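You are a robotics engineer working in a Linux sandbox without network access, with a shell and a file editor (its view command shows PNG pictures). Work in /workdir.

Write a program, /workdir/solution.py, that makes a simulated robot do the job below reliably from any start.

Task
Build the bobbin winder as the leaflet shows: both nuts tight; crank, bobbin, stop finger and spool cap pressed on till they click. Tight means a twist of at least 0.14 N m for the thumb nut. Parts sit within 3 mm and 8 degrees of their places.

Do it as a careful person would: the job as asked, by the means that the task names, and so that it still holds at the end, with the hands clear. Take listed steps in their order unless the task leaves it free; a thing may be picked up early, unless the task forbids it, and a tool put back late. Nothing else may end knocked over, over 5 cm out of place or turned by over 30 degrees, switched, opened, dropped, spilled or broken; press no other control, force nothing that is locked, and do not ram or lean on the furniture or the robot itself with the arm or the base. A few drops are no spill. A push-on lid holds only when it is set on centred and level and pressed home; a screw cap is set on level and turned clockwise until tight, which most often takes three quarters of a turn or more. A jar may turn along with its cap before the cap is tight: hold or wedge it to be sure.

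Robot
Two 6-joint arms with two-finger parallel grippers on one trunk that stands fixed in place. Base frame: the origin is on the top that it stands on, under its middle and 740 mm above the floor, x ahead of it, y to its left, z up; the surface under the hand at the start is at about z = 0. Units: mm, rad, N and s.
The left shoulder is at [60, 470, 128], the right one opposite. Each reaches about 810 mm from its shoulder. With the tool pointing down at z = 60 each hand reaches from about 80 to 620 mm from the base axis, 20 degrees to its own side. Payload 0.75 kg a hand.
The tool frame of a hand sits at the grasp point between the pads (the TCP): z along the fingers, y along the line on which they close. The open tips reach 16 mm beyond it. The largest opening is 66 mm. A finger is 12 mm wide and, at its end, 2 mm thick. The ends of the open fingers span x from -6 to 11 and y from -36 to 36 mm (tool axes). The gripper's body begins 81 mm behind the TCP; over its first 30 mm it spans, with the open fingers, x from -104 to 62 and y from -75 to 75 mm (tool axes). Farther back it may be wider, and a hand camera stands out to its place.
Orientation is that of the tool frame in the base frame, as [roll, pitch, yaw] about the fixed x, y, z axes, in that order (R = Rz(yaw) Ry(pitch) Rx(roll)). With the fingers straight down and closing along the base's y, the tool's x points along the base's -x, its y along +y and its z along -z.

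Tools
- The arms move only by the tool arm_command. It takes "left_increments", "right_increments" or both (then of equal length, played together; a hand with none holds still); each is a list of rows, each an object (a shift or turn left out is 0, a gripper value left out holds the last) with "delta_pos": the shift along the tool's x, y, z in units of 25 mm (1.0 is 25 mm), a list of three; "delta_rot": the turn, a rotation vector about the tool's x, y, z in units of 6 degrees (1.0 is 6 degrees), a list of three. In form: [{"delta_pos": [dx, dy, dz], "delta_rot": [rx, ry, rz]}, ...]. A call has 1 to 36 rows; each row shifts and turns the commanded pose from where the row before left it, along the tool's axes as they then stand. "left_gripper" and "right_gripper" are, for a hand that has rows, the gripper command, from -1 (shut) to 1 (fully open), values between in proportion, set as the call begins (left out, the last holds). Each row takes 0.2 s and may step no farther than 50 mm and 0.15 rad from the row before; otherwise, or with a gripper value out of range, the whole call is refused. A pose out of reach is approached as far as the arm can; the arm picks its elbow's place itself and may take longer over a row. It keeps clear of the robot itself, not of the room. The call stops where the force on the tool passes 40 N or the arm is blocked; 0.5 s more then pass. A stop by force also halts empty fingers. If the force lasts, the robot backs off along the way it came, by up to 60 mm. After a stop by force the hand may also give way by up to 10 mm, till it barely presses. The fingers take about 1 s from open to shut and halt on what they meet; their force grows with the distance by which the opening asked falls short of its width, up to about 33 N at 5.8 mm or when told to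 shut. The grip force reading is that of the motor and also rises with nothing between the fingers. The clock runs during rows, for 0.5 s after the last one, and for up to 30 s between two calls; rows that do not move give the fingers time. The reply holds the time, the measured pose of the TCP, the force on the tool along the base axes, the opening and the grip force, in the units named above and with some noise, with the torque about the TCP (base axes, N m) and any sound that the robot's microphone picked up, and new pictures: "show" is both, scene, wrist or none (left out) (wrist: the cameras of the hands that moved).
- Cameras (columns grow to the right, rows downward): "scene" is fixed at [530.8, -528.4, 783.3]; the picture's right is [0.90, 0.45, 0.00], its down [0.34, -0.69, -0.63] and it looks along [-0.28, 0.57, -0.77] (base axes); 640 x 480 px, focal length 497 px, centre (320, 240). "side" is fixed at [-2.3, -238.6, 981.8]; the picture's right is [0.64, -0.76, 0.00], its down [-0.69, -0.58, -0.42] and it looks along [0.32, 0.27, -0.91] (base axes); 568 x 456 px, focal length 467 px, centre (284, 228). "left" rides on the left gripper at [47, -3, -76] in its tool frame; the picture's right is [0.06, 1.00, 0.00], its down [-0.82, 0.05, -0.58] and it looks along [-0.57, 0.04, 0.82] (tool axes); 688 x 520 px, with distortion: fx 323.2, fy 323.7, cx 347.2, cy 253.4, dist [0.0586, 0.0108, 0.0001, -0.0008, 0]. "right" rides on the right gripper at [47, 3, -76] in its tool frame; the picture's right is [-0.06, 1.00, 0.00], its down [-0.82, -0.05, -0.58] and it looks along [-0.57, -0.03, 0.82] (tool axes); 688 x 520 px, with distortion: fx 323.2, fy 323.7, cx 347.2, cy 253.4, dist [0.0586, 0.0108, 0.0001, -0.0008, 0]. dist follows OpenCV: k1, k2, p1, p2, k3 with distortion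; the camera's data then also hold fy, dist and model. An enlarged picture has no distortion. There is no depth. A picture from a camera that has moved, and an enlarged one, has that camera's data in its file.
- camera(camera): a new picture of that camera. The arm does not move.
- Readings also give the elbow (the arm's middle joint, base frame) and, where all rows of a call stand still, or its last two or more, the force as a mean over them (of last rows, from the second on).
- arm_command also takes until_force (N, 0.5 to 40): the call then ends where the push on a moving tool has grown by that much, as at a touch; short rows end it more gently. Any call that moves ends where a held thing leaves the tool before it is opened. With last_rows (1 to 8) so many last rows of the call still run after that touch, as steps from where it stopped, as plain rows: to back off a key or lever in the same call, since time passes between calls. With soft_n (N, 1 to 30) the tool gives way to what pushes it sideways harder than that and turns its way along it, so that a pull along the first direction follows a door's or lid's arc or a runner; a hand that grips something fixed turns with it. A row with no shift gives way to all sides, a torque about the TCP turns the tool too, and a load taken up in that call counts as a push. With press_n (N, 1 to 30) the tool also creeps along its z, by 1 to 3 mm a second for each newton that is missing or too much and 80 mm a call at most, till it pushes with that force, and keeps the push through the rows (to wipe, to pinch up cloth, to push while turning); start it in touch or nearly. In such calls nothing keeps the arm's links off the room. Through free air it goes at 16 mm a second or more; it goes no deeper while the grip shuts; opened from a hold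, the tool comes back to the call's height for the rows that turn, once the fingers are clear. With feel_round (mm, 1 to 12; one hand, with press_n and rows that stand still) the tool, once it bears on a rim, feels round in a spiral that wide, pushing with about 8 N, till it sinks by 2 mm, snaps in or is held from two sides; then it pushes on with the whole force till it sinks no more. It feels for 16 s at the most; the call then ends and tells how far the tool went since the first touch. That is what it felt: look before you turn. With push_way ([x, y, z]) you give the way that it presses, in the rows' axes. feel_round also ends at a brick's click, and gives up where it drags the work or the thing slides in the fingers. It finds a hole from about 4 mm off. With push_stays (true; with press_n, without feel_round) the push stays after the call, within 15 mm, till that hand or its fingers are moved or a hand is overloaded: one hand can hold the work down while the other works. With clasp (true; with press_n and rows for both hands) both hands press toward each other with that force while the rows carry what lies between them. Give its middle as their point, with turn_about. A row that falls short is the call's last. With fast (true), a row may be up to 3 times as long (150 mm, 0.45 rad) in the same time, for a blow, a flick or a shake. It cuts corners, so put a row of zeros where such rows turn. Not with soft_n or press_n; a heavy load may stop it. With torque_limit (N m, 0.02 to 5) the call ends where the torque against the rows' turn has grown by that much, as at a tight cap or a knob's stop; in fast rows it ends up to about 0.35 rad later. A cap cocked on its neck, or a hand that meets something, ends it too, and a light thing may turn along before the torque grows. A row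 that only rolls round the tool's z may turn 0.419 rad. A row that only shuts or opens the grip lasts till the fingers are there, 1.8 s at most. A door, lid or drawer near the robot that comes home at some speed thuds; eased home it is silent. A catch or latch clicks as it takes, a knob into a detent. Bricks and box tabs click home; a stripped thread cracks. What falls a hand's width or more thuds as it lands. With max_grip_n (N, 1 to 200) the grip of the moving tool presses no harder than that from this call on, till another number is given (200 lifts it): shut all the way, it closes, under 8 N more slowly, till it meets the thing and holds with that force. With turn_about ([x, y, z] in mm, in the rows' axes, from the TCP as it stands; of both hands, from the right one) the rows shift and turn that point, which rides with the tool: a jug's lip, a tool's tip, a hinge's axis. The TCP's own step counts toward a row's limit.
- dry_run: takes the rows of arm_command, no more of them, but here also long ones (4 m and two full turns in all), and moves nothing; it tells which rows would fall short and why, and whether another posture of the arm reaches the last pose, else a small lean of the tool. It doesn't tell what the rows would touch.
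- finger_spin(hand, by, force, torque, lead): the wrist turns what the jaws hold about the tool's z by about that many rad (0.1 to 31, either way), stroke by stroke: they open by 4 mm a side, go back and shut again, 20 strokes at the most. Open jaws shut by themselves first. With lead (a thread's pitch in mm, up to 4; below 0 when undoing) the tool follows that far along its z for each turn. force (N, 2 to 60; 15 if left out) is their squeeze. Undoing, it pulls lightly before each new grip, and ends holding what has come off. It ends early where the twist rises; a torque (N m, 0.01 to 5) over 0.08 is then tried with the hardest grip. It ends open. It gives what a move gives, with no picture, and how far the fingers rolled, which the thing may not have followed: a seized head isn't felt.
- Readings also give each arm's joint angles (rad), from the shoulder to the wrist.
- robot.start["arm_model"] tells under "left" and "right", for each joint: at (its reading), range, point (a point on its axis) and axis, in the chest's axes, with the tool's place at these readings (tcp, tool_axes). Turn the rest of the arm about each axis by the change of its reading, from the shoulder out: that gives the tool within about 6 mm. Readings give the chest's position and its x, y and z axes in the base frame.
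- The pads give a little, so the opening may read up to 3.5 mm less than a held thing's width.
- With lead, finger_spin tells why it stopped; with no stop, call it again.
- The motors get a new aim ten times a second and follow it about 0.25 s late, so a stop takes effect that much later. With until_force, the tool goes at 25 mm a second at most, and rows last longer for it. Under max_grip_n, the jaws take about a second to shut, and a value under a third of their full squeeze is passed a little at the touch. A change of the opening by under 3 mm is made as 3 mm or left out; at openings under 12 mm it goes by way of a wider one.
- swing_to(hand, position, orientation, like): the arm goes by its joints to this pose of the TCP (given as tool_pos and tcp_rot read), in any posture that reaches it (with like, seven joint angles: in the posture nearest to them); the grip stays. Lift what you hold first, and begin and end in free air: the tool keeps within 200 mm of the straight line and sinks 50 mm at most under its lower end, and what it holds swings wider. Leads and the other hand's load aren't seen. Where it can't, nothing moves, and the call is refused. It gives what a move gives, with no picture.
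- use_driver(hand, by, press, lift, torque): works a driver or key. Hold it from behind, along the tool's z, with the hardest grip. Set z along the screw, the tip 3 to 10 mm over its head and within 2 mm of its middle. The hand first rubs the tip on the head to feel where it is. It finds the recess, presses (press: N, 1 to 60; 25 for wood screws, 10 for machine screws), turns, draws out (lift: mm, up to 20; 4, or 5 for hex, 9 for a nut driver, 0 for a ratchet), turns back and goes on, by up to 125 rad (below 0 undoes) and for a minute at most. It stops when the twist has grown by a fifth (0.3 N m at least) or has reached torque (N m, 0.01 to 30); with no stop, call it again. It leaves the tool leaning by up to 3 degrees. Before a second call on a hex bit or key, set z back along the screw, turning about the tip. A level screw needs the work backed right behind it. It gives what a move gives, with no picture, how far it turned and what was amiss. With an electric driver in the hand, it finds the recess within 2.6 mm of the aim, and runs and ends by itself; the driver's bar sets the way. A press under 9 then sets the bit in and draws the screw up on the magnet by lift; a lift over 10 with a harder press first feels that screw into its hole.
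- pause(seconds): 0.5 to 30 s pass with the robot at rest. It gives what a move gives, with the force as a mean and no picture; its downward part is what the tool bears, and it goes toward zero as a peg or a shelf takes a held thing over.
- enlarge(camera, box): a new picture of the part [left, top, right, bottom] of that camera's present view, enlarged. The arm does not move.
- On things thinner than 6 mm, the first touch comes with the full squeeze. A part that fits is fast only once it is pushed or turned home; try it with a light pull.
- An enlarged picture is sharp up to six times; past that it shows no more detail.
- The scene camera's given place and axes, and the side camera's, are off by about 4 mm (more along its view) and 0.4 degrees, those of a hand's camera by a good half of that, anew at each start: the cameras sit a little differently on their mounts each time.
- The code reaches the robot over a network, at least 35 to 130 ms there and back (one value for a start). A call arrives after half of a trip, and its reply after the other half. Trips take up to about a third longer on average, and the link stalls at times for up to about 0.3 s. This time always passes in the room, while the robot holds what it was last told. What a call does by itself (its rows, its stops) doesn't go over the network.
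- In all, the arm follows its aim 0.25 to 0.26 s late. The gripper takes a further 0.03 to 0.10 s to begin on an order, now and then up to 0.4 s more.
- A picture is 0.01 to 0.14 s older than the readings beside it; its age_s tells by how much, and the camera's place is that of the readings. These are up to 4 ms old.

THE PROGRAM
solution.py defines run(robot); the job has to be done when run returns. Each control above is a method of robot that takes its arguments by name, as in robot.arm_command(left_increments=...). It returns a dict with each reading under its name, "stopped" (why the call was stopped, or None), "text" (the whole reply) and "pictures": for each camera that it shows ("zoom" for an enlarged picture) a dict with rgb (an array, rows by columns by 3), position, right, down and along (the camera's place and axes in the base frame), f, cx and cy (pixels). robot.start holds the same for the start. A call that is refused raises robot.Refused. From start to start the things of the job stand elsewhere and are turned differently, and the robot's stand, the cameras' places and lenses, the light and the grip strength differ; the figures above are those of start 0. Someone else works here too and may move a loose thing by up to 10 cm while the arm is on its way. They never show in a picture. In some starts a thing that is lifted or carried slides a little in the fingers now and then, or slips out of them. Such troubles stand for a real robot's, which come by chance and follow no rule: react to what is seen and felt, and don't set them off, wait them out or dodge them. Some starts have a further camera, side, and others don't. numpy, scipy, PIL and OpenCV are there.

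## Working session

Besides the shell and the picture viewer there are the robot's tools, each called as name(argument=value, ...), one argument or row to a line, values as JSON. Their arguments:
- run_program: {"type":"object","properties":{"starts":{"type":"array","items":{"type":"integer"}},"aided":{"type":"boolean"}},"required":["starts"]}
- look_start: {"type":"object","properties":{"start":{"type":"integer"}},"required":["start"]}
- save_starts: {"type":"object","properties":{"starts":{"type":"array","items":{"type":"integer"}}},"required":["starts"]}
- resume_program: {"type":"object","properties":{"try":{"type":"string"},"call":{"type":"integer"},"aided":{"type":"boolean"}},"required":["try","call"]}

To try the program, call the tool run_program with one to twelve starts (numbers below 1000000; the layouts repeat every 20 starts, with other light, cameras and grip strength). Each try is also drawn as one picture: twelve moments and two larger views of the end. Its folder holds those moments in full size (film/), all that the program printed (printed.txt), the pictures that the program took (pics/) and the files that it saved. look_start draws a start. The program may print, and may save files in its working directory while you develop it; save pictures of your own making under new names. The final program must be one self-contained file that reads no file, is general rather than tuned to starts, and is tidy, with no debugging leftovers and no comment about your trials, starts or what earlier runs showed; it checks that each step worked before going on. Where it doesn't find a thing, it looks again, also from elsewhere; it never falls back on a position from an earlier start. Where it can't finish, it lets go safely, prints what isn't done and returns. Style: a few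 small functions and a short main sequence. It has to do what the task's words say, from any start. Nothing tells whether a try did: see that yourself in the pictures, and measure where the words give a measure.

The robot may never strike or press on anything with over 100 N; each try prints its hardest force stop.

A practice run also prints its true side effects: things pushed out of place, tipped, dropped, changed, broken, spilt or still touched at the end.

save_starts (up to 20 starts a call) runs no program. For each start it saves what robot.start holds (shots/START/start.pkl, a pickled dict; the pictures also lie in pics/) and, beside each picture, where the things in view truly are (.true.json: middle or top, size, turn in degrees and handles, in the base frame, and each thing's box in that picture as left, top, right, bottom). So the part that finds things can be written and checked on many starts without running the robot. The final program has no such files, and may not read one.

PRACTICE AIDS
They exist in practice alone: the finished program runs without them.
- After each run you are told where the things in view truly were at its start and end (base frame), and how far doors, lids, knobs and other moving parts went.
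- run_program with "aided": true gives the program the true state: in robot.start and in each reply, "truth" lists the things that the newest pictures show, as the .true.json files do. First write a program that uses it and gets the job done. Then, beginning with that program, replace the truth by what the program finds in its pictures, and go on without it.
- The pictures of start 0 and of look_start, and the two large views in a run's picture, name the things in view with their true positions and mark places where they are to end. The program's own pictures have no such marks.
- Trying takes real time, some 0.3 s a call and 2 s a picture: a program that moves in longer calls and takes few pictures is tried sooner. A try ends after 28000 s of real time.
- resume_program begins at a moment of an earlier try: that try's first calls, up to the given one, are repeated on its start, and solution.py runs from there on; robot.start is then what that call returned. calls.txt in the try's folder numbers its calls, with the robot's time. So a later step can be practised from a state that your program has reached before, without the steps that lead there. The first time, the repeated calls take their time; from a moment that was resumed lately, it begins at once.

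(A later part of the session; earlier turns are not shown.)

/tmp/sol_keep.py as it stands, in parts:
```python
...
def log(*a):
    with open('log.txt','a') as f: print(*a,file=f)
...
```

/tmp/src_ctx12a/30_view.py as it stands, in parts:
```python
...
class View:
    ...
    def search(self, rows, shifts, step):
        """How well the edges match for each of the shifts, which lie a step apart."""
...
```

run_program(
  starts=[114,121,122,123,124,125,126,127,128,129,130,131],
)

```text
start 114: the program ran to its end; ended at 1855 s after 1241 calls; force stops 0; side effects: none; picture: runs/058_start114/film.png
truly, at the start (base frame, mm): drive wheel middle [266.0, -149.0, 24.0], turned 174.0 degrees; idler hub middle [193.0, 212.0, 7.0], turned 165.0 degrees; rubber tyre middle [39.0, 161.0, 5.0], turned 73.0 degrees; spindle middle [369.0, -37.0, 23.0], turned 39.0 degrees; bridge plate middle [286.0, 32.0, 16.0], turned -97.0 degrees; spool pin middle [306.0, 171.0, 49.0], turned -97.0 degrees; felt pad middle [319.0, 275.0, 20.0], turned -97.0 degrees; thread spool middle [164.0, 349.0, 26.0], turned -69.0 degrees; thread guide middle [312.0, 223.0, 32.0], turned -97.0 degrees; thumb nut middle [364.0, -231.0, 7.0], turned -52.0 degrees; thumb nut middle [268.0, -224.0, 7.0], turned 38.0 degrees; crank middle [-28.0, -252.0, 8.0], turned 136.0 degrees; bobbin middle [352.0, 96.0, 6.0], turned -38.0 degrees; stop finger middle [94.0, -4.0, 6.0], turned 4.0 degrees; spool cap middle [120.0, -294.0, 6.0], turned 34.0 degrees; leaflet middle [508.0, 49.0, 133.0], turned -91.0 degrees
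truly, at the end (base frame, mm): drive wheel middle [151.0, -35.0, 42.0], turned -168.0 degrees; idler hub middle [149.0, 8.0, 25.0], turned 135.0 degrees; rubber tyre middle [149.0, 8.0, 26.0], turned 76.0 degrees; spindle middle [149.0, 33.0, 41.0], turned 58.0 degrees; bridge plate middle [150.0, -9.0, 38.0], turned -88.0 degrees; spool pin middle [178.0, 105.0, 57.0], turned -119.0 degrees; felt pad middle [179.0, 105.0, 32.0], turned -148.0 degrees; thread spool middle [178.0, 105.0, 60.0], turned -99.0 degrees; thread guide middle [193.0, 73.0, 40.0], turned -88.0 degrees; thumb nut middle [148.0, 61.0, 48.0], turned 115.0 degrees; thumb nut middle [153.0, -80.0, 48.0], turned -4.0 degrees; crank middle [152.0, -51.0, 73.0], turned -88.0 degrees; bobbin middle [149.0, 33.0, 56.0], turned -66.0 degrees; stop finger middle [176.0, 34.0, 56.0], turned -90.0 degrees; spool cap middle [178.0, 105.0, 93.0], turned -116.0 degrees; pin rest middle [312.0, 223.0, 13.0], turned -97.0 degrees
The bobbin winder is built.

start 121: the program ran to its end; ended at 1913 s after 1270 calls; force stops 0; side effects: none; picture: runs/058_start121/film.png
truly, at the start (base frame, mm): drive wheel middle [405.0, -365.0, 24.0], turned -83.0 degrees; idler hub middle [133.0, 292.0, 7.0], turned 68.0 degrees; rubber tyre middle [193.0, 203.0, 5.0], turned -76.0 degrees; spindle middle [443.0, 161.0, 23.0], turned -126.0 degrees; bridge plate middle [366.0, 75.0, 16.0], turned -88.0 degrees; spool pin middle [347.0, 249.0, 49.0], turned -85.0 degrees; felt pad middle [338.0, 353.0, 20.0], turned -85.0 degrees; thread spool middle [440.0, 271.0, 26.0], turned -18.0 degrees; thread guide middle [343.0, 301.0, 32.0], turned -85.0 degrees; thumb nut middle [106.0, -141.0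, 7.0], turned 42.0 degrees; thumb nut middle [427.0, -126.0, 7.0], turned 151.0 degrees; crank middle [459.0, -55.0, 8.0], turned -8.0 degrees; bobbin middle [467.0, -3.0, 6.0], turned -31.0 degrees; stop finger middle [242.0, -160.0, 6.0], turned -108.0 degrees; spool cap middle [331.0, -250.0, 6.0], turned -41.0 degrees; bridge rest middle [366.0, 76.0, 6.0], turned -88.0 degrees
truly, at the end (base frame, mm): drive wheel middle [251.0, -15.0, 42.0], turned -38.0 degrees; idler hub middle [252.0, 28.0, 25.0], turned 52.0 degrees; rubber tyre middle [252.0, 28.0, 26.0], turned -105.0 degrees; spindle middle [253.0, 54.0, 41.0], turned -155.0 degrees; bridge plate middle [252.0, 10.0, 38.0], turned -91.0 degrees; spool pin middle [285.0, 124.0, 57.0], turned -102.0 degrees; felt pad middle [286.0, 125.0, 32.0], turned -151.0 degrees; thread spool middle [285.0, 124.0, 60.0], turned -48.0 degrees; thread guide middle [299.0, 91.0, 40.0], turned -90.0 degrees; thumb nut middle [251.0, -60.0, 48.0], turned -1.0 degrees; thumb nut middle [253.0, 82.0, 48.0], turned 110.0 degrees; crank middle [251.0, -31.0, 73.0], turned -91.0 degrees; bobbin middle [253.0, 54.0, 56.0], turned -2.0 degrees; stop finger middle [280.0, 53.0, 56.0], turned -92.0 degrees; spool cap middle [285.0, 124.0, 93.0], turned 5.0 degrees; pin rest middle [343.0, 299.0, 13.0], turned -85.0 degrees
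The bobbin winder is built.

start 122: the program ran to its end; ended at 1791 s after 1170 calls; force stops 0; side effects: none; picture: runs/058_start122/film.png
truly, at the start (base frame, mm): drive wheel middle [424.0, -408.0, 24.0], turned 165.0 degrees; idler hub middle [376.0, -52.0, 7.0], turned 179.0 degrees; rubber tyre middle [429.0, -37.0, 5.0], turned -53.0 degrees; spindle middle [290.0, 199.0, 23.0], turned -159.0 degrees; bridge plate middle [372.0, -198.0, 16.0], turned -64.0 degrees; spool pin middle [357.0, 36.0, 49.0], turned -89.0 degrees; felt pad middle [356.0, 140.0, 20.0], turned -89.0 degrees; thread spool middle [252.0, 135.0, 26.0], turned 22.0 degrees; thread guide middle [356.0, 88.0, 32.0], turned -89.0 degrees; thumb nut middle [199.0, -506.0, 7.0], turned 75.0 degrees; thumb nut middle [105.0, -160.0, 7.0], turned 3.0 degrees; crank middle [329.0, -433.0, 8.0], turned -150.0 degrees; bobbin middle [184.0, 230.0, 6.0], turned -6.0 degrees; stop finger middle [227.0, -334.0, 6.0], turned -83.0 degrees; spool cap middle [255.0, -420.0, 6.0], turned -151.0 degrees; pin rest middle [356.0, 88.0, 13.0], turned -89.0 degrees
truly, at the end (base frame, mm): drive wheel middle [200.0, -171.0, 42.0], turned -147.0 degrees; idler hub middle [199.0, -127.0, 25.0], turned 46.0 degrees; rubber tyre middle [199.0, -128.0, 26.0], turned -22.0 degrees; spindle middle [199.0, -102.0, 41.0], turned 174.0 degrees; bridge plate middle [200.0, -144.0, 38.0], turned -89.0 degrees; spool pin middle [229.0, -30.0, 57.0], turned -107.0 degrees; felt pad middle [229.0, -30.0, 32.0], turned -133.0 degrees; thread spool middle [229.0, -30.0, 60.0], turned -82.0 degrees; thread guide middle [244.0, -63.0, 40.0], turned 91.0 degrees; thumb nut middle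 [201.0, -216.0, 48.0], turned 123.0 degrees; thumb nut middle [198.0, -74.0, 48.0], turned -26.0 degrees; crank middle [200.0, -186.0, 73.0], turned -88.0 degrees; bobbin middle [199.0, -102.0, 56.0], turned -21.0 degrees; stop finger middle [226.0, -102.0, 56.0], turned -86.0 degrees; spool cap middle [229.0, -30.0, 93.0], turned -104.0 degrees; bridge rest middle [372.0, -197.0, 6.0], turned -64.0 degrees
The bobbin winder is built.

start 123: the program ran to its end; ended at 1768 s after 1101 calls; force stops 0; side effects: none; picture: runs/058_start123/film.png
truly, at the start (base frame, mm): drive wheel middle [444.0, -398.0, 24.0], turned -63.0 degrees; idler hub middle [469.0, 110.0, 7.0], turned -45.0 degrees; rubber tyre middle [179.0, 83.0, 5.0], turned -136.0 degrees; spindle middle [328.0, 304.0, 23.0], turned -13.0 degrees; bridge plate middle [406.0, -43.0, 16.0], turned -90.0 degrees; spool pin middle [407.0, 93.0, 49.0], turned -85.0 degrees; felt pad middle [398.0, 197.0, 20.0], turned -85.0 degrees; thread spool middle [123.0, -12.0, 26.0], turned 86.0 degrees; thread guide middle [403.0, 145.0, 32.0], turned -85.0 degrees; thumb nut middle [230.0, -403.0, 7.0], turned -140.0 degrees; thumb nut middle [389.0, -325.0, 7.0], turned 85.0 degrees; crank middle [92.0, -240.0, 8.0], turned -53.0 degrees; bobbin middle [371.0, -164.0, 6.0], turned 36.0 degrees; stop finger middle [259.0, -286.0, 6.0], turned 79.0 degrees; spool cap middle [447.0, -267.0, 6.0], turned 103.0 degrees; pin rest middle [403.0, 145.0, 13.0], turned -85.0 degrees
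truly, at the end (base frame, mm): drive wheel middle [252.0, -121.0, 42.0], turned -16.0 degrees; idler hub middle [249.0, -78.0, 25.0], turned -74.0 degrees; rubber tyre middle [249.0, -78.0, 26.0], turned -138.0 degrees; spindle middle [248.0, -53.0, 41.0], turned -55.0 degrees; bridge plate middle [251.0, -95.0, 38.0], turned -87.0 degrees; spool pin middle [277.0, 20.0, 57.0], turned -101.0 degrees; felt pad middle [277.0, 20.0, 32.0], turned 33.0 degrees; thread spool middle [277.0, 19.0, 60.0], turned 103.0 degrees; thread guide middle [292.0, -12.0, 40.0], turned -87.0 degrees; thumb nut middle [254.0, -167.0, 48.0], turned -99.0 degrees; thumb nut middle [247.0, -25.0, 48.0], turned 85.0 degrees; crank middle [252.0, -137.0, 73.0], turned -87.0 degrees; bobbin middle [248.0, -53.0, 56.0], turned 66.0 degrees; stop finger middle [275.0, -51.0, 56.0], turned -88.0 degrees; spool cap middle [277.0, 20.0, 93.0], turned 136.0 degrees; pin rest middle [403.0, 143.0, 13.0], turned -85.0 degrees
The bobbin winder is built.

start 124: the program ran to its end; ended at 1798 s after 1190 calls; force stops 0; side effects: none; picture: runs/058_start124/film.png
truly, at the start (base frame, mm): drive wheel middle [183.0, -165.0, 24.0], turned -143.0 degrees; idler hub middle [332.0, 287.0, 7.0], turned -74.0 degrees; rubber tyre middle [246.0, 416.0, 5.0], turned 3.0 degrees; spindle middle [92.0, 273.0, 23.0], turned -128.0 degrees; bridge plate middle [305.0, 46.0, 16.0], turned -104.0 degrees; spool pin middle [236.0, 242.0, 49.0], turned -106.0 degrees; felt pad middle [266.0, 342.0, 20.0], turned -106.0 degrees; thread spool middle [156.0, 319.0, 26.0], turned 134.0 degrees; thread guide middle [251.0, 292.0, 32.0], turned -106.0 degrees; thumb nut middle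 [150.0, -367.0, 7.0], turned 90.0 degrees; thumb nut middle [195.0, -250.0, 7.0], turned 89.0 degrees; crank middle [305.0, -91.0, 8.0], turned -33.0 degrees; bobbin middle [327.0, 232.0, 6.0], turned 144.0 degrees; stop finger middle [196.0, -336.0, 6.0], turned -59.0 degrees; spool cap middle [-27.0, -82.0, 6.0], turned 71.0 degrees; bridge rest middle [305.0, 47.0, 6.0], turned -104.0 degrees
truly, at the end (base frame, mm): drive wheel middle [155.0, -18.0, 42.0], turned -133.0 degrees; idler hub middle [155.0, 26.0, 25.0], turned -136.0 degrees; rubber tyre middle [156.0, 25.0, 26.0], turned -73.0 degrees; spindle middle [155.0, 51.0, 41.0], turned -127.0 degrees; bridge plate middle [156.0, 8.0, 38.0], turned -90.0 degrees; spool pin middle [187.0, 122.0, 57.0], turned -131.0 degrees; felt pad middle [187.0, 122.0, 32.0], turned -164.0 degrees; thread spool middle [187.0, 122.0, 60.0], turned 119.0 degrees; thread guide middle [201.0, 89.0, 40.0], turned -89.0 degrees; thumb nut middle [155.0, 79.0, 48.0], turned -23.0 degrees; thumb nut middle [155.0, -63.0, 48.0], turned 75.0 degrees; crank middle [155.0, -34.0, 73.0], turned -90.0 degrees; bobbin middle [155.0, 51.0, 56.0], turned 115.0 degrees; stop finger middle [183.0, 51.0, 56.0], turned -91.0 degrees; spool cap middle [187.0, 122.0, 93.0], turned 71.0 degrees; pin rest middle [253.0, 291.0, 13.0], turned -107.0 degrees
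The bobbin winder is built.

start 125: the program ran to its end; ended at 1653 s after 1092 calls; force stops 0; side effects: none; picture: runs/058_start125/film.png
truly, at the start (base frame, mm): drive wheel middle [154.0, -146.0, 24.0], turned -42.0 degrees; idler hub middle [109.0, 216.0, 7.0], turned -63.0 degrees; rubber tyre middle [366.0, 39.0, 5.0], turned -74.0 degrees; spindle middle [447.0, 327.0, 23.0], turned -20.0 degrees; bridge plate middle [451.0, -51.0, 16.0], turned -102.0 degrees; spool pin middle [246.0, 121.0, 49.0], turned -118.0 degrees; felt pad middle [295.0, 213.0, 20.0], turned -118.0 degrees; thread spool middle [252.0, 341.0, 26.0], turned -132.0 degrees; thread guide middle [270.0, 167.0, 32.0], turned -118.0 degrees; thumb nut middle [371.0, -157.0, 7.0], turned 141.0 degrees; thumb nut middle [351.0, -269.0, 7.0], turned -50.0 degrees; crank middle [414.0, -374.0, 8.0], turned 126.0 degrees; bobbin middle [369.0, 171.0, 6.0], turned -102.0 degrees; stop finger middle [152.0, -353.0, 6.0], turned -44.0 degrees; spool cap middle [209.0, -272.0, 6.0], turned 122.0 degrees; winder base middle [270.0, -70.0, 29.0], turned -90.0 degrees
truly, at the end (base frame, mm): drive wheel middle [245.0, -127.0, 42.0], turned -56.0 degrees; idler hub middle [244.0, -84.0, 25.0], turned -59.0 degrees; rubber tyre middle [244.0, -84.0, 26.0], turned -59.0 degrees; spindle middle [243.0, -59.0, 41.0], turned -79.0 degrees; bridge plate middle [244.0, -101.0, 38.0], turned -89.0 degrees; spool pin middle [273.0, 13.0, 57.0], turned -117.0 degrees; felt pad middle [274.0, 13.0, 32.0], turned -164.0 degrees; thread spool middle [274.0, 13.0, 60.0], turned -162.0 degrees; thread guide middle [288.0, -20.0, 40.0], turned -89.0 degrees; thumb nut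 middle [243.0, -31.0, 48.0], turned 150.0 degrees; thumb nut middle [246.0, -173.0, 48.0], turned -32.0 degrees; crank middle [245.0, -143.0, 73.0], turned -87.0 degrees; bobbin middle [243.0, -59.0, 56.0], turned -160.0 degrees; stop finger middle [271.0, -59.0, 56.0], turned -85.0 degrees; spool cap middle [273.0, 13.0, 93.0], turned 123.0 degrees; pin rest middle [270.0, 163.0, 13.0], turned -118.0 degrees
The bobbin winder is built.

start 126: the program ran to its end; ended at 1999 s after 1254 calls; force stops 0; side effects: none; picture: runs/058_start126/film.png
truly, at the start (base frame, mm): drive wheel middle [200.0, -366.0, 24.0], turned 61.0 degrees; idler hub middle [251.0, 251.0, 7.0], turned -20.0 degrees; rubber tyre middle [206.0, 186.0, 5.0], turned 107.0 degrees; spindle middle [397.0, 26.0, 23.0], turned -168.0 degrees; bridge plate middle [291.0, -60.0, 16.0], turned -76.0 degrees; spool pin middle [304.0, 76.0, 49.0], turned -86.0 degrees; felt pad middle [296.0, 180.0, 20.0], turned -86.0 degrees; thread spool middle [85.0, 149.0, 26.0], turned -137.0 degrees; thread guide middle [300.0, 128.0, 32.0], turned -86.0 degrees; thumb nut middle [385.0, -180.0, 7.0], turned -36.0 degrees; thumb nut middle [259.0, -215.0, 7.0], turned 132.0 degrees; crank middle [348.0, -355.0, 8.0], turned -112.0 degrees; bobbin middle [304.0, 237.0, 6.0], turned 50.0 degrees; stop finger middle [254.0, -297.0, 6.0], turned -87.0 degrees; spool cap middle [373.0, 104.0, 6.0], turned -149.0 degrees; pin rest middle [300.0, 128.0, 13.0], turned -86.0 degrees
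truly, at the end (base frame, mm): drive wheel middle [153.0, -72.0, 42.0], turned 109.0 degrees; idler hub middle [152.0, -29.0, 25.0], turned -59.0 degrees; rubber tyre middle [152.0, -29.0, 26.0], turned 82.0 degrees; spindle middle [151.0, -3.0, 41.0], turned -147.0 degrees; bridge plate middle [153.0, -45.0, 38.0], turned -88.0 degrees; spool pin middle [181.0, 69.0, 57.0], turned -97.0 degrees; felt pad middle [181.0, 69.0, 32.0], turned -119.0 degrees; thread spool middle [181.0, 69.0, 60.0], turned -119.0 degrees; thread guide middle [196.0, 36.0, 40.0], turned -88.0 degrees; thumb nut middle [154.0, -117.0, 48.0], turned -47.0 degrees; thumb nut middle [150.0, 25.0, 48.0], turned 83.0 degrees; crank middle [153.0, -87.0, 73.0], turned -89.0 degrees; bobbin middle [151.0, -3.0, 56.0], turned 23.0 degrees; stop finger middle [179.0, -2.0, 56.0], turned -90.0 degrees; spool cap middle [181.0, 69.0, 93.0], turned -178.0 degrees; thread cone middle [550.0, 475.0, 57.0], turned -20.0 degrees
The bobbin winder is built.

start 127: the program ran to its end; ended at 1973 s after 1234 calls; force stops 0; side effects: none; picture: runs/058_start127/film.png
truly, at the start (base frame, mm): drive wheel middle [273.0, -411.0, 24.0], turned -28.0 degrees; idler hub middle [461.0, 238.0, 7.0], turned 114.0 degrees; rubber tyre middle [205.0, 328.0, 5.0], turned -120.0 degrees; spindle middle [325.0, 247.0, 23.0], turned -100.0 degrees; bridge plate middle [383.0, 69.0, 16.0], turned -87.0 degrees; spool pin middle [393.0, 209.0, 49.0], turned -92.0 degrees; felt pad middle [397.0, 313.0, 20.0], turned -92.0 degrees; thread spool middle [463.0, 437.0, 26.0], turned -65.0 degrees; thread guide middle [395.0, 261.0, 32.0], turned -92.0 degrees; thumb nut middle [150.0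, -71.0, 7.0], turned 68.0 degrees; thumb nut middle [382.0, -239.0, 7.0], turned 37.0 degrees; crank middle [216.0, -213.0, 8.0], turned -85.0 degrees; bobbin middle [259.0, 250.0, 6.0], turned -51.0 degrees; stop finger middle [98.0, -298.0, 6.0], turned 23.0 degrees; spool cap middle [402.0, -77.0, 6.0], turned -22.0 degrees; winder base middle [270.0, 30.0, 29.0], turned -90.0 degrees
truly, at the end (base frame, mm): drive wheel middle [250.0, -16.0, 42.0], turned 17.0 degrees; idler hub middle [251.0, 27.0, 25.0], turned 103.0 degrees; rubber tyre middle [251.0, 27.0, 26.0], turned -137.0 degrees; spindle middle [251.0, 52.0, 41.0], turned -129.0 degrees; bridge plate middle [250.0, 9.0, 38.0], turned -91.0 degrees; spool pin middle [285.0, 123.0, 57.0], turned -128.0 degrees; felt pad middle [285.0, 123.0, 32.0], turned -166.0 degrees; thread spool middle [285.0, 123.0, 60.0], turned -127.0 degrees; thread guide middle [298.0, 89.0, 40.0], turned -91.0 degrees; thumb nut middle [249.0, -61.0, 48.0], turned -113.0 degrees; thumb nut middle [252.0, 81.0, 48.0], turned 84.0 degrees; crank middle [250.0, -32.0, 73.0], turned -92.0 degrees; bobbin middle [251.0, 52.0, 56.0], turned -83.0 degrees; stop finger middle [279.0, 52.0, 56.0], turned -93.0 degrees; spool cap middle [285.0, 123.0, 93.0], turned 140.0 degrees; pin rest middle [397.0, 259.0, 13.0], turned -93.0 degrees
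crank: the fingers did not get to the crank
The bobbin winder is built.

start 128: the program ran to its end; ended at 2152 s after 1372 calls; force stops 0; side effects: none; picture: runs/058_start128/film.png
truly, at the start (base frame, mm): drive wheel middle [53.0, -250.0, 24.0], turned -92.0 degrees; idler hub middle [-11.0, 125.0, 7.0], turned 114.0 degrees; rubber tyre middle [123.0, 199.0, 5.0], turned -122.0 degrees; spindle middle [165.0, -240.0, 23.0], turned 83.0 degrees; bridge plate middle [273.0, -24.0, 16.0], turned -90.0 degrees; spool pin middle [220.0, 139.0, 49.0], turned -78.0 degrees; felt pad middle [198.0, 241.0, 20.0], turned -78.0 degrees; thread spool middle [314.0, 106.0, 26.0], turned 155.0 degrees; thread guide middle [209.0, 190.0, 32.0], turned -78.0 degrees; thumb nut middle [284.0, -337.0, 7.0], turned 31.0 degrees; thumb nut middle [170.0, -411.0, 7.0], turned 6.0 degrees; crank middle [396.0, -403.0, 8.0], turned 165.0 degrees; bobbin middle [92.0, 315.0, 6.0], turned -126.0 degrees; stop finger middle [324.0, -217.0, 6.0], turned 155.0 degrees; spool cap middle [338.0, -3.0, 6.0], turned -117.0 degrees; thread cone middle [500.0, 425.0, 57.0], turned -20.0 degrees
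truly, at the end (base frame, mm): drive wheel middle [105.0, -135.0, 42.0], turned -108.0 degrees; idler hub middle [104.0, -92.0, 25.0], turned 166.0 degrees; rubber tyre middle [104.0, -92.0, 26.0], turned -144.0 degrees; spindle middle [103.0, -67.0, 41.0], turned 112.0 degrees; bridge plate middle [104.0, -110.0, 38.0], turned -89.0 degrees; spool pin middle [134.0, 6.0, 57.0], turned -89.0 degrees; felt pad middle [134.0, 5.0, 32.0], turned -104.0 degrees; thread spool middle [134.0, 5.0, 60.0], turned 141.0 degrees; thread guide middle [149.0, -27.0, 40.0], turned -89.0 degrees; thumb nut middle [103.0, -38.0, 48.0], turned 63.0 degrees; thumb nut middle [105.0, -180.0, 48.0], turned 40.0 degrees; crank middle [105.0, -151.0, 73.0], turned -89.0 degrees; bobbin middle [103.0, -67.0, 56.0], turned -144.0 degrees; stop finger middle [131.0, -65.0, 56.0], turned -93.0 degrees; spool cap middle [134.0, 6.0, 93.0], turned -128.0 degrees; thread cone middle [500.0, 425.0, 57.0], turned -20.0 degrees
thumb nut: stopped in row 1 (right hand): the held thing left the tool; the commanded pose is now the measured one
The bobbin winder is built.

start 129: the program ran to its end; ended at 1667 s after 1102 calls; force stops 0; side effects: none; picture: runs/058_start129/film.png
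truly, at the start (base frame, mm): drive wheel middle [101.0, -336.0, 24.0], turned -53.0 degrees; idler hub middle [432.0, 132.0, 7.0], turned -94.0 degrees; rubber tyre middle [177.0, 369.0, 5.0], turned -59.0 degrees; spindle middle [309.0, 69.0, 23.0], turned 159.0 degrees; bridge plate middle [365.0, -48.0, 16.0], turned -57.0 degrees; spool pin middle [357.0, 147.0, 49.0], turned -62.0 degrees; felt pad middle [309.0, 239.0, 20.0], turned -62.0 degrees; thread spool middle [229.0, 114.0, 26.0], turned -166.0 degrees; thread guide middle [333.0, 193.0, 32.0], turned -62.0 degrees; thumb nut middle [436.0, -274.0, 7.0], turned -139.0 degrees; thumb nut middle [282.0, -377.0, 7.0], turned 125.0 degrees; crank middle [361.0, -232.0, 8.0], turned -173.0 degrees; bobbin middle [420.0, 72.0, 6.0], turned 105.0 degrees; stop finger middle [45.0, -149.0, 6.0], turned -45.0 degrees; spool cap middle [180.0, -304.0, 6.0], turned -15.0 degrees; pin rest middle [333.0, 193.0, 13.0], turned -62.0 degrees
truly, at the end (base frame, mm): drive wheel middle [195.0, -134.0, 42.0], turned -52.0 degrees; idler hub middle [195.0, -91.0, 25.0], turned -119.0 degrees; rubber tyre middle [195.0, -92.0, 26.0], turned -85.0 degrees; spindle middle [194.0, -66.0, 41.0], turned 146.0 degrees; bridge plate middle [194.0, -108.0, 38.0], turned -89.0 degrees; spool pin middle [225.0, 6.0, 57.0], turned -100.0 degrees; felt pad middle [225.0, 6.0, 32.0], turned -102.0 degrees; thread spool middle [225.0, 5.0, 60.0], turned -180.0 degrees; thread guide middle [240.0, -27.0, 40.0], turned -89.0 degrees; thumb nut middle [196.0, -180.0, 48.0], turned -146.0 degrees; thumb nut middle [194.0, -38.0, 48.0], turned 70.0 degrees; crank middle [195.0, -150.0, 73.0], turned -89.0 degrees; bobbin middle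 [194.0, -66.0, 56.0], turned 76.0 degrees; stop finger middle [222.0, -66.0, 56.0], turned -88.0 degrees; spool cap middle [226.0, 6.0, 93.0], turned 1.0 degrees; pin rest middle [337.0, 187.0, 13.0], turned -62.0 degrees
The bobbin winder is built.

start 130: the program ran to its end; ended at 1686 s after 1085 calls; force stops 0; side effects: none; picture: runs/058_start130/film.png
truly, at the start (base frame, mm): drive wheel middle [138.0, -222.0, 24.0], turned 34.0 degrees; idler hub middle [253.0, 251.0, 7.0], turned 134.0 degrees; rubber tyre middle [352.0, 408.0, 5.0], turned 61.0 degrees; spindle middle [332.0, 333.0, 23.0], turned -73.0 degrees; bridge plate middle [393.0, 38.0, 16.0], turned -120.0 degrees; spool pin middle [423.0, 237.0, 49.0], turned -80.0 degrees; felt pad middle [405.0, 339.0, 20.0], turned -80.0 degrees; thread spool middle [103.0, 247.0, 26.0], turned -2.0 degrees; thread guide middle [414.0, 288.0, 32.0], turned -80.0 degrees; thumb nut middle [273.0, -317.0, 7.0], turned -127.0 degrees; thumb nut middle [293.0, -208.0, 7.0], turned 41.0 degrees; crank middle [363.0, -310.0, 8.0], turned 177.0 degrees; bobbin middle [184.0, 231.0, 6.0], turned 57.0 degrees; stop finger middle [143.0, -123.0, 6.0], turned 105.0 degrees; spool cap middle [387.0, -85.0, 6.0], turned 35.0 degrees; pin rest middle [414.0, 288.0, 13.0], turned -80.0 degrees
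truly, at the end (base frame, mm): drive wheel middle [250.0, -22.0, 42.0], turned 19.0 degrees; idler hub middle [251.0, 21.0, 25.0], turned 87.0 degrees; rubber tyre middle [251.0, 21.0, 26.0], turned -12.0 degrees; spindle middle [251.0, 46.0, 41.0], turned -121.0 degrees; bridge plate middle [251.0, 3.0, 38.0], turned -91.0 degrees; spool pin middle [284.0, 117.0, 57.0], turned -96.0 degrees; felt pad middle [284.0, 117.0, 32.0], turned -145.0 degrees; thread spool middle [284.0, 117.0, 60.0], turned 12.0 degrees; thread guide middle [297.0, 84.0, 40.0], turned -91.0 degrees; thumb nut middle [249.0, -67.0, 48.0], turned -114.0 degrees; thumb nut middle [251.0, 75.0, 48.0], turned 22.0 degrees; crank middle [250.0, -38.0, 73.0], turned -90.0 degrees; bobbin middle [251.0, 46.0, 56.0], turned 40.0 degrees; stop finger middle [278.0, 46.0, 56.0], turned -90.0 degrees; spool cap middle [284.0, 117.0, 93.0], turned 36.0 degrees; pin rest middle [416.0, 285.0, 13.0], turned -80.0 degrees
stop finger: the stop finger is not where it was
The bobbin winder is built.

start 131: the program ran to its end; ended at 1843 s after 1211 calls; force stops 0; side effects: none; picture: runs/058_start131/film.png
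truly, at the start (base frame, mm): drive wheel middle [90.0, -244.0, 24.0], turned -91.0 degrees; idler hub middle [290.0, 375.0, 7.0], turned -45.0 degrees; rubber tyre middle [121.0, 211.0, 5.0], turned -144.0 degrees; spindle middle [200.0, 403.0, 23.0], turned -134.0 degrees; bridge plate middle [324.0, 68.0, 16.0], turned -101.0 degrees; spool pin middle [411.0, 136.0, 49.0], turned -92.0 degrees; felt pad middle [415.0, 240.0, 20.0], turned -92.0 degrees; thread spool middle [290.0, 254.0, 26.0], turned 37.0 degrees; thread guide middle [413.0, 188.0, 32.0], turned -92.0 degrees; thumb nut middle [267.0, -144.0, 7.0], turned -52.0 degrees; thumb nut middle [312.0, -329.0, 7.0], turned 73.0 degrees; crank middle [403.0, -162.0, 8.0], turned -131.0 degrees; bobbin middle [124.0, 340.0, 6.0], turned 27.0 degrees; stop finger middle [256.0, -200.0, 6.0], turned -84.0 degrees; spool cap middle [170.0, -156.0, 6.0], turned 10.0 degrees; thread cone middle [600.0, 525.0, 57.0], turned -20.0 degrees
truly, at the end (base frame, mm): drive wheel middle [203.0, -19.0, 42.0], turned -106.0 degrees; idler hub middle [204.0, 24.0, 25.0], turned -105.0 degrees; rubber tyre middle [204.0, 25.0, 26.0], turned -151.0 degrees; spindle middle [204.0, 50.0, 41.0], turned 179.0 degrees; bridge plate middle [204.0, 6.0, 38.0], turned -91.0 degrees; spool pin middle [237.0, 121.0, 57.0], turned -109.0 degrees; felt pad middle [237.0, 120.0, 32.0], turned -153.0 degrees; thread spool middle [236.0, 120.0, 60.0], turned 19.0 degrees; thread guide middle [250.0, 88.0, 40.0], turned -91.0 degrees; thumb nut middle [204.0, 78.0, 48.0], turned -32.0 degrees; thumb nut middle [202.0, -64.0, 48.0], turned -11.0 degrees; crank middle [203.0, -35.0, 73.0], turned -90.0 degrees; bobbin middle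 [204.0, 50.0, 56.0], turned 11.0 degrees; stop finger middle [231.0, 50.0, 56.0], turned -92.0 degrees; spool cap middle [237.0, 121.0, 93.0], turned 25.0 degrees; pin rest middle [413.0, 188.0, 13.0], turned -92.0 degrees
The bobbin winder is built.
```

```bash
cd /workdir && cat dev/stats.py | head -40; python3 - <<'E'
import glob,re,numpy as np
M=[];free=[]
for d in sorted(glob.glob('runs/05[178]*')):
    cur=[]
    for l in open(d+'/log.txt'):
        if 'tighten' in l:
            cur.append(eval(re.search(r'\[.*\]',l)[0].replace('np.float64','')))
        if ' stroke' in l and l.strip().endswith('False'):
            free.append(float(l.split(']')[-1].split()[0]))
        if l.startswith('CHECKPOINT') and cur:
            M.append((max(sorted(c)[-2] for c in cur),d[5:],cur)); cur=[]
M.sort(key=lambda m:m[0])
print(len(M),np.percentile([m[0] for m in M],[0,5,25,50,75,100]))
for m in M[:6]: print(m)
print('free',np.percentile(free,[0,5,25,50,75,95,100]))
E
```

```text
import sys,re,glob,numpy as np,collections
np.set_printoptions(precision=2,suppress=True,linewidth=200)
S=collections.defaultdict(lambda:collections.defaultdict(list))
for pat in sys.argv[1:]:
  for f in glob.glob(f'/workdir/runs/{pat}_*/log.txt'):
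    name=None
    for l in open(f):
        w=l.split()
        if not w: continue
        if w[0]=='PLAN': name=re.match(r'PLAN (.*?) (left|right)',l)[1]
        m=re.search(r'\[([^\]]*)\]',l)
        if w[0] in('seen','grasp','inspect','held','base') and name:
            v=np.array(m[1].split(),float); rest=[float(x) for x in re.findall(r'-?\d+\.\d+',l[m.end():].split('pinch')[0])]
            S[w[0]][name].append(np.r_[v,rest])
q=lambda a:np.percentile(a,[0,10,50,90,100])
for n in S['seen']:
    a,g,i,h=(np.array(S[k][n]) for k in('seen','grasp','inspect','held'))
    print('%-13s'%n,len(a),'seen',q(a[:,6])[:3],q(a[:,7])[:3],'gz',q(g[:,2]).round(1),'gxy %.1f'%np.hypot(*g[:,:2].T).max(),'w',q(g[:,6])[::2].round(1),'insp',q(i[:,6])[:3],q(i[:,7])[:3])
69 [0.23 0.25 0.27 0.31 0.34 0.4 ]
(0.23, '057_start112', [[0.19, 0.23, 0.19, 0.15, 0.15, 0.24]])
(0.23, '057_start117', [[0.12, 0.11, 0.19, 0.2, 0.23, 0.32]])
(0.23, '057_start121', [[0.12, 0.23, 0.26, 0.15, 0.16, 0.2]])
(0.25, '051_start102', [[0.25, 0.25, 0.16, 0.14, 0.14, 0.22]])
(0.25, '051_start103', [[0.24, 0.25, 0.17, 0.21, 0.1, 0.25]])
(0.25, '058_start123', [[0.25, 0.24, 0.27, 0.22, 0.15, 0.21]])
free [-0.05  0.    0.03  0.05  0.08  0.11  0.15]
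```

```bash
cd /workdir && python3 - <<'E'
import glob,re,numpy as np,collections
R=collections.defaultdict(list)
for d in sorted(glob.glob('runs/0[45][0178]*')):
    last=None;tb=[]
    try: L=open(d+'/log.txt')
    except: continue
    for l in L:
        if 'inspect' in l: last=np.array(re.search(r'\[(.*?)\]',l)[1].split(),float); tb.append(round(last[5],1))
        if 'turned back' in l: tb.append('T')
        if 'snap' in l or 'click' in l: tb.append('C')
        if l.startswith('CHECKPOINT') and last is not None:
            R[l.split()[1]].append((last,d[5:],tb)); last=None; tb=[]
for k,v in R.items():
    a=np.array([x[0] for x in v]); print(k,len(v),'xy max %.1f'%np.hypot(a[:,0],a[:,1]).max(),'z',a[:,2].min(),a[:,2].max(),'tilt %.1f'%np.hypot(a[:,3],a[:,4]).max(),'yaw',np.percentile(np.abs(a[:,5]),[50,90,100]))
for k in '8','9':
    for x in sorted(R[k],key=lambda x:-abs(x[0][5]))[:8]: print(k,x[1],*x[2])
print([(x[1],*x[2]) for x in R['9'] if 'C' in x[2] and 'T' in x[2][x[2].index('C'):]])
E
```

```text
0 68 xy max 0.5 z 0.24 1.25 tilt 0.3 yaw [0. 0. 0.]
1 66 xy max 0.8 z -1.1 0.12 tilt 1.9 yaw [0. 0. 0.]
2 66 xy max 1.0 z 0.89 2.0 tilt 0.6 yaw [0. 0. 0.]
3 67 xy max 0.9 z -1.61 0.55 tilt 0.4 yaw [0. 0. 0.]
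4 64 xy max 1.8 z -0.21 24.15 tilt 0.9 yaw [0.18  0.418 3.2  ]
5 58 xy max 1.4 z 0.53 2.73 tilt 1.1 yaw [0. 0. 0.]
6 55 xy max 1.2 z 0.03 1.88 tilt 1.1 yaw [0. 0. 0.]
7 62 xy max 1.1 z -1.98 -0.28 tilt 1.2 yaw [0. 0. 0.]
8 63 xy max 1.4 z -1.61 1.08 tilt 1.8 yaw [0.38  0.952 3.35 ]
9 61 xy max 0.7 z 0.1 2.16 tilt 2.2 yaw [1.31 3.   6.43]
10 60 xy max 1.5 z -3.52 1.72 tilt 1.2 yaw [1.37  2.982 4.47 ]
11 61 xy max 1.3 z -0.79 15.84 tilt 1.4 yaw [0. 0. 0.]
12 55 xy max 1.8 z -1.27 1.85 tilt 2.1 yaw [0. 0. 0.]
13 56 xy max 1.5 z -3.56 1.91 tilt 1.2 yaw [0. 0. 0.]
14 56 xy max 3.1 z -0.97 1.62 tilt 2.9 yaw [0. 0. 0.]
8 047_start88 3.6 C 3.4
8 047_start94 1.1 C 1.7
8 057_start119 0.7 C 1.1
8 040_start76 -0.9 C 1.0
8 051_start104 1.0 C 1.0
8 057_start116 -0.2 1.1 C 1.0
8 058_start124 -0.6 C -1.0
8 051_start106 -1.1 C -0.9
9 057_start120 -0.4 C -6.4
9 041_start83 0.3 -6.4 T 2.5 0.3 -1.0 -1.4 -4.6 T
9 058_start128 -8.9 T 12.3 T 6.5 T 7.5 T -2.3 C -3.7
9 040_start65 4.3 T 4.0 C 3.6
9 040_start72 4.8 T 6.5 T 2.1 C 3.4
9 047_start94 0.3 -5.4 T 0.5 -3.0 4.5 T 1.1 C 3.1
9 047_start90 -3.2 C -3.0
9 058_start125 3.2 C 2.9
[]
```

```bash
cd /workdir && python3 - <<'E'
import glob,re,numpy as np
for d in sorted(glob.glob('runs/0[45][0178]*')):
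    try: L=open(d+'/log.txt').read().split('\n')
    except: continue
    last=None
    for i,l in enumerate(L):
        if 'inspect' in l: last=np.array(re.search(r'\[(.*?)\]',l)[1].split(),float)
        if l.startswith('CHECKPOINT') and last is not None:
            if last[2]>2.3 or np.hypot(*last[:2])>2.5: print(d,*[x[:150] for x in L[i-5:i+1]],sep='\n')
            last=None
E
grep -n "CHECKPOINT 9" runs/057_start120/log.txt; sed -n '/PLAN stop finger/,/CHECKPOINT/p' runs/057_start120/log.txt | cut -c1-170
```

```text
runs/041_start80
  found spool pin 0.49 [276.63 -63.58  17.99] tilt 90
PLAN spool pin right 811 [  80.   -120.      2.77] yaw 270 180 lean 90
  seen 816 [-0.02 10.5  -6.62  2.35 -0.03  0.1 ] score 0.73 share 0.51
TROUBLE 821 the fingers did not get to the spool pin (array([ 278.54, -105.68,   16.19]), 17.8)
FAILED spool pin the spool pin is out of reach
CHECKPOINT 11 829 clock 1219.0 15:05:57 cpu 171
runs/041_start81
TROUBLE 336 stopped in row 6 (left hand): the held thing left the tool; the commanded pose is now the measured one (array([283.12,   5.16,  80.33]), 0
  base 342 [ 0.   -0.8  -0.28 -0.04  0.13  0.31] share 0.78
  inspect 343 [-1.03  0.99 24.15 -0.73 -0.1  -1.54] score 0.08 share 0.24
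FAILED bridge plate the bridge plate was not found
   SHORT 535 ['left hand out of reach, approached as far as the arm can: row 7 (row 7: joint 5 at its end (1 is at the shoulder); short by 5.0 mm and 
CHECKPOINT 4 537 clock 779.1 14:56:59 cpu 166
runs/041_start81
TROUBLE 1397 the fingers did not get to the spool pin (array([345.54, -26.44,  13.47]), 17.2)
PLAN spool pin right 1400 seated yaw 95 225 lean 43
  seen 1406 [-0.59 13.94  3.43  1.15  0.06 -0.38] score 0.45 share 0.47
TROUBLE 1412 the fingers did not get to the spool pin (array([344.41, -12.5 ,  13.58]), 17.2)
FAILED spool pin the spool pin could not be fitted
CHECKPOINT 11 1420 clock 2036.8 15:18:57 cpu 377
runs/041_start85
TROUBLE 1274 dropped (array([287.17,  16.57,  90.74]), 16.6)
  base 1279 [ 0.14 -0.69 -1.11  0.94  0.33 -0.39] share 0.69
  inspect 1280 [-0.62  0.6  15.84  0.4  -0.32  0.  ] score 0.09 share 0.44
  found spool pin 0.59 [ 249.92 -109.62   15.1 ] tilt 0
FAILED spool pin the spool pin is out of reach
CHECKPOINT 11 1331 clock 1996.2 15:23:31 cpu 277
runs/041_start87
TROUBLE 366 dropped (array([269.87, -13.34,  79.92]), 39.1)
  base 371 [ 0.44  0.36  0.12 -0.19  0.05  0.12] share 0.79
  inspect 372 [ 0.1  -0.45 18.56  0.21 -0.1  -2.16] score 0.16 share 0.24
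  found bridge plate 0.58 [364.51  28.05   0.37] tilt 0
FAILED bridge plate the bridge plate is out of reach
CHECKPOINT 4 392 clock 604.5 14:53:17 cpu 153
runs/041_start87
TROUBLE 703 dropped (array([298.8 , 120.92,  93.21]), 16.8)
  base 708 [-0.08 -0.6   0.19  0.35 -0.12  0.  ] share 0.76
  inspect 709 [-0.35  0.8  15.56  1.09 -0.51  0.  ] score 0.09 share 0.27
  found spool pin 0.43 [ 176.46 -427.27    2.73] tilt 90
FAILED spool pin the spool pin is out of reach
CHECKPOINT 11 854 clock 1278.2 15:06:56 cpu 272
runs/047_start94
      press z 100.0 [ -3.5 -16.2  16.7] [  1.06 -44.5  -10.04  -2.21  -3.73   3.22] 9.2
   call 1324 arm_command | clock: 2064.2 / right joints allow a turn about the tool's z of: [0.0, -5.934] / heard: snap / stops so far: 1, the hardest
      press z 98.9 [ -3.3 -16.5  19.3] [  1.14 -51.11 -10.88  -2.78  -8.17   3.29] 9.2
  base 1330 [-0.05 -0.02 -0.37 -0.11 -0.09  0.05] share 0.76
  inspect 1331 [-2.3  -2.1   0.2   2.24 -1.82  0.  ] score 0.55 share 0.85
CHECKPOINT 14 1331 clock 2069.3 18:46:19 cpu 324
runs/047_start97
  base 439 [-0.15 -0.13 -0.81  0.58 -0.59 -0.06] share 0.73
  inspect 440 [-0.14 -0.07  2.58 -0.55  0.61  0.  ] score 0.83 share 0.81
   tighten 458 [0.22, 0.33, 0.33, 0.36, 0.29, 0.29] 20.9
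  base 465 [-0.18  0.12 -0.61  0.55 -0.67 -0.02] share 0.74
  inspect 466 [-0.03 -0.15  2.43 -0.49  0.59  0.  ] score 0.84 share 0.84
CHECKPOINT 5 466 clock 726.1 18:09:14 cpu 124
runs/051_start108
  base 520 [-0.18 -0.84 -0.9   0.47 -0.62  0.1 ] share 0.74
  inspect 521 [ 0.24 -0.19  2.33 -0.71  0.4  -0.  ] score 0.84 share 0.83
   tighten 535 [0.3, 0.32, 0.29, 0.31, 0.32, 0.3] 20.8
  base 542 [-0.06 -0.04 -0.93  0.45 -0.78 -0.02] share 0.75
  inspect 543 [ 0.2  -0.2   2.54 -0.59  0.91 -0.  ] score 0.85 share 0.82
CHECKPOINT 5 543 clock 859.6 20:57:54 cpu 142
runs/057_start111
  base 451 [ 0.3  -0.15 -0.85  0.41 -0.68 -0.01] share 0.73
  inspect 452 [ 0.12 -0.13  2.73 -0.57  0.77  0.  ] score 0.84 share 0.80
   tighten 466 [0.24, 0.34, 0.3, 0.32, 0.24, 0.13] 20.5
  base 473 [-0.4   0.09 -0.89  0.43 -0.75 -0.01] share 0.73
  inspect 474 [ 0.17  0.    2.37 -0.37  0.68 -0.  ] score 0.84 share 0.82
CHECKPOINT 5 474 clock 763.0 00:17:57 cpu 103
runs/058_start121
  base 497 [ 0.68 -0.87 -1.26  0.61 -0.43  0.22] share 0.69
  inspect 498 [-0.08 -0.19  2.58 -0.52  0.52 -0.  ] score 0.82 share 0.79
   tighten 511 [0.25, 0.2, 0.16, 0.26, 0.28, 0.34] 20.3
  base 518 [ 0.1   0.27 -1.26  0.58 -0.37 -0.02] share 0.70
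  inspect 519 [-0.21 -0.17  2.57 -0.22  0.83 -0.  ] score 0.84 share 0.82
CHECKPOINT 5 519 clock 805.4 01:14:23 cpu 131
runs/058_start127
  base 554 [ 0.68  0.3  -0.6   0.17 -0.46  0.16] share 0.69
  inspect 555 [-0.17 -0.45  2.3  -0.22  0.38  0.  ] score 0.84 share 0.84
   tighten 573 [0.23, 0.22, 0.29, 0.31, 0.32, 0.28] 20.7
  base 580 [ 0.07  0.15 -1.12  0.41 -0.62  0.  ] share 0.71
  inspect 581 [-0.07 -0.5   2.73 -0.5   0.44 -0.  ] score 0.85 share 0.85
CHECKPOINT 5 581 clock 973.3 01:17:56 cpu 142
runs/058_start128
  base 550 [ 0.66  1.1  -1.    0.41 -0.44  0.18] share 0.78
  inspect 551 [-0.04 -0.37  2.53 -0.61  0.3  -0.  ] score 0.82 share 0.82
   tighten 565 [0.22, 0.37, 0.27, 0.23, 0.18, 0.14] 20.5
  base 572 [ 0.07 -0.03 -1.02  0.37 -0.48 -0.05] share 0.77
  inspect 573 [-0.08 -0.23  2.33 -0.39  0.55  0.  ] score 0.85 share 0.83
CHECKPOINT 5 573 clock 887.6 01:15:23 cpu 118
226:CHECKPOINT 9 1043 clock 1668.3 00:36:04 cpu 254
PLAN stop finger right 996 seated yaw 19 0 lean -0
  seen 1001 [-0.2   1.92  1.14 -0.1  -0.19 -0.37] score 0.80 share 0.77
  grasp [-0.27  1.78  0.76  0.36 -0.23  0.51] width 12.8
  held 1012 [  0.22  -0.09   0.24  -0.34  -0.11 -14.93] tilt 0.7 share 0.81 0.81 pinch [ 3.35 -0.1  12.18]
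  base 1013 [ 0.27 -0.5  -0.1   0.02  0.96  0.22] share 0.70
   engage True 1019 [-0.96 -0.01 -5.67 -0.38  0.22 -0.05] F [-0.8 -2.6  5.9] w 12.6
   down lead 8.0 1020 [-0.9   0.11 -5.62  0.25 -0.04  0.24] F [ 3.2  9.8 -0.5] w 12.6
  base 1027 [-0.37 -0.54  0.17 -0.08 -0.07  0.01] share 0.70
  inspect 1028 [-0.89  0.34  3.53  2.72 -1.43 -0.45] score 0.78 share 0.70
   stance 0.3 best 0.1 right
      press z 63.9 [3.8 5.9 2.3] [ 1.09 13.48  5.87 -1.33 -4.17 -0.49] 9.3
      press z 62.6 [-1.2 -0.4  6.1] [ 1.48  2.71 -1.97  3.66 -3.38 -1.95] 9.4
      press z 62.4 [-0.2  2.  12.9] [  2.06 -10.32  -8.32   7.12  -6.48  -0.81] 9.4
   call 1036 arm_command | clock: 1663.0 / right joints allow a turn about the tool's z of: [1.571, -4.363] / heard: snap
      press z 61.7 [ 4.  12.5 20.2] [  2.17 -19.82 -12.28  10.23  -9.37  -0.47] 9.9
  base 1042 [-0.18 -0.   -0.03 -0.05 -0.03  0.01] share 0.69
  inspect 1043 [-0.42 -0.01  1.5  -0.09 -0.17 -6.43] score 0.80 share 0.72
CHECKPOINT 9 1043 clock 1668.3 00:36:04 cpu 254
```

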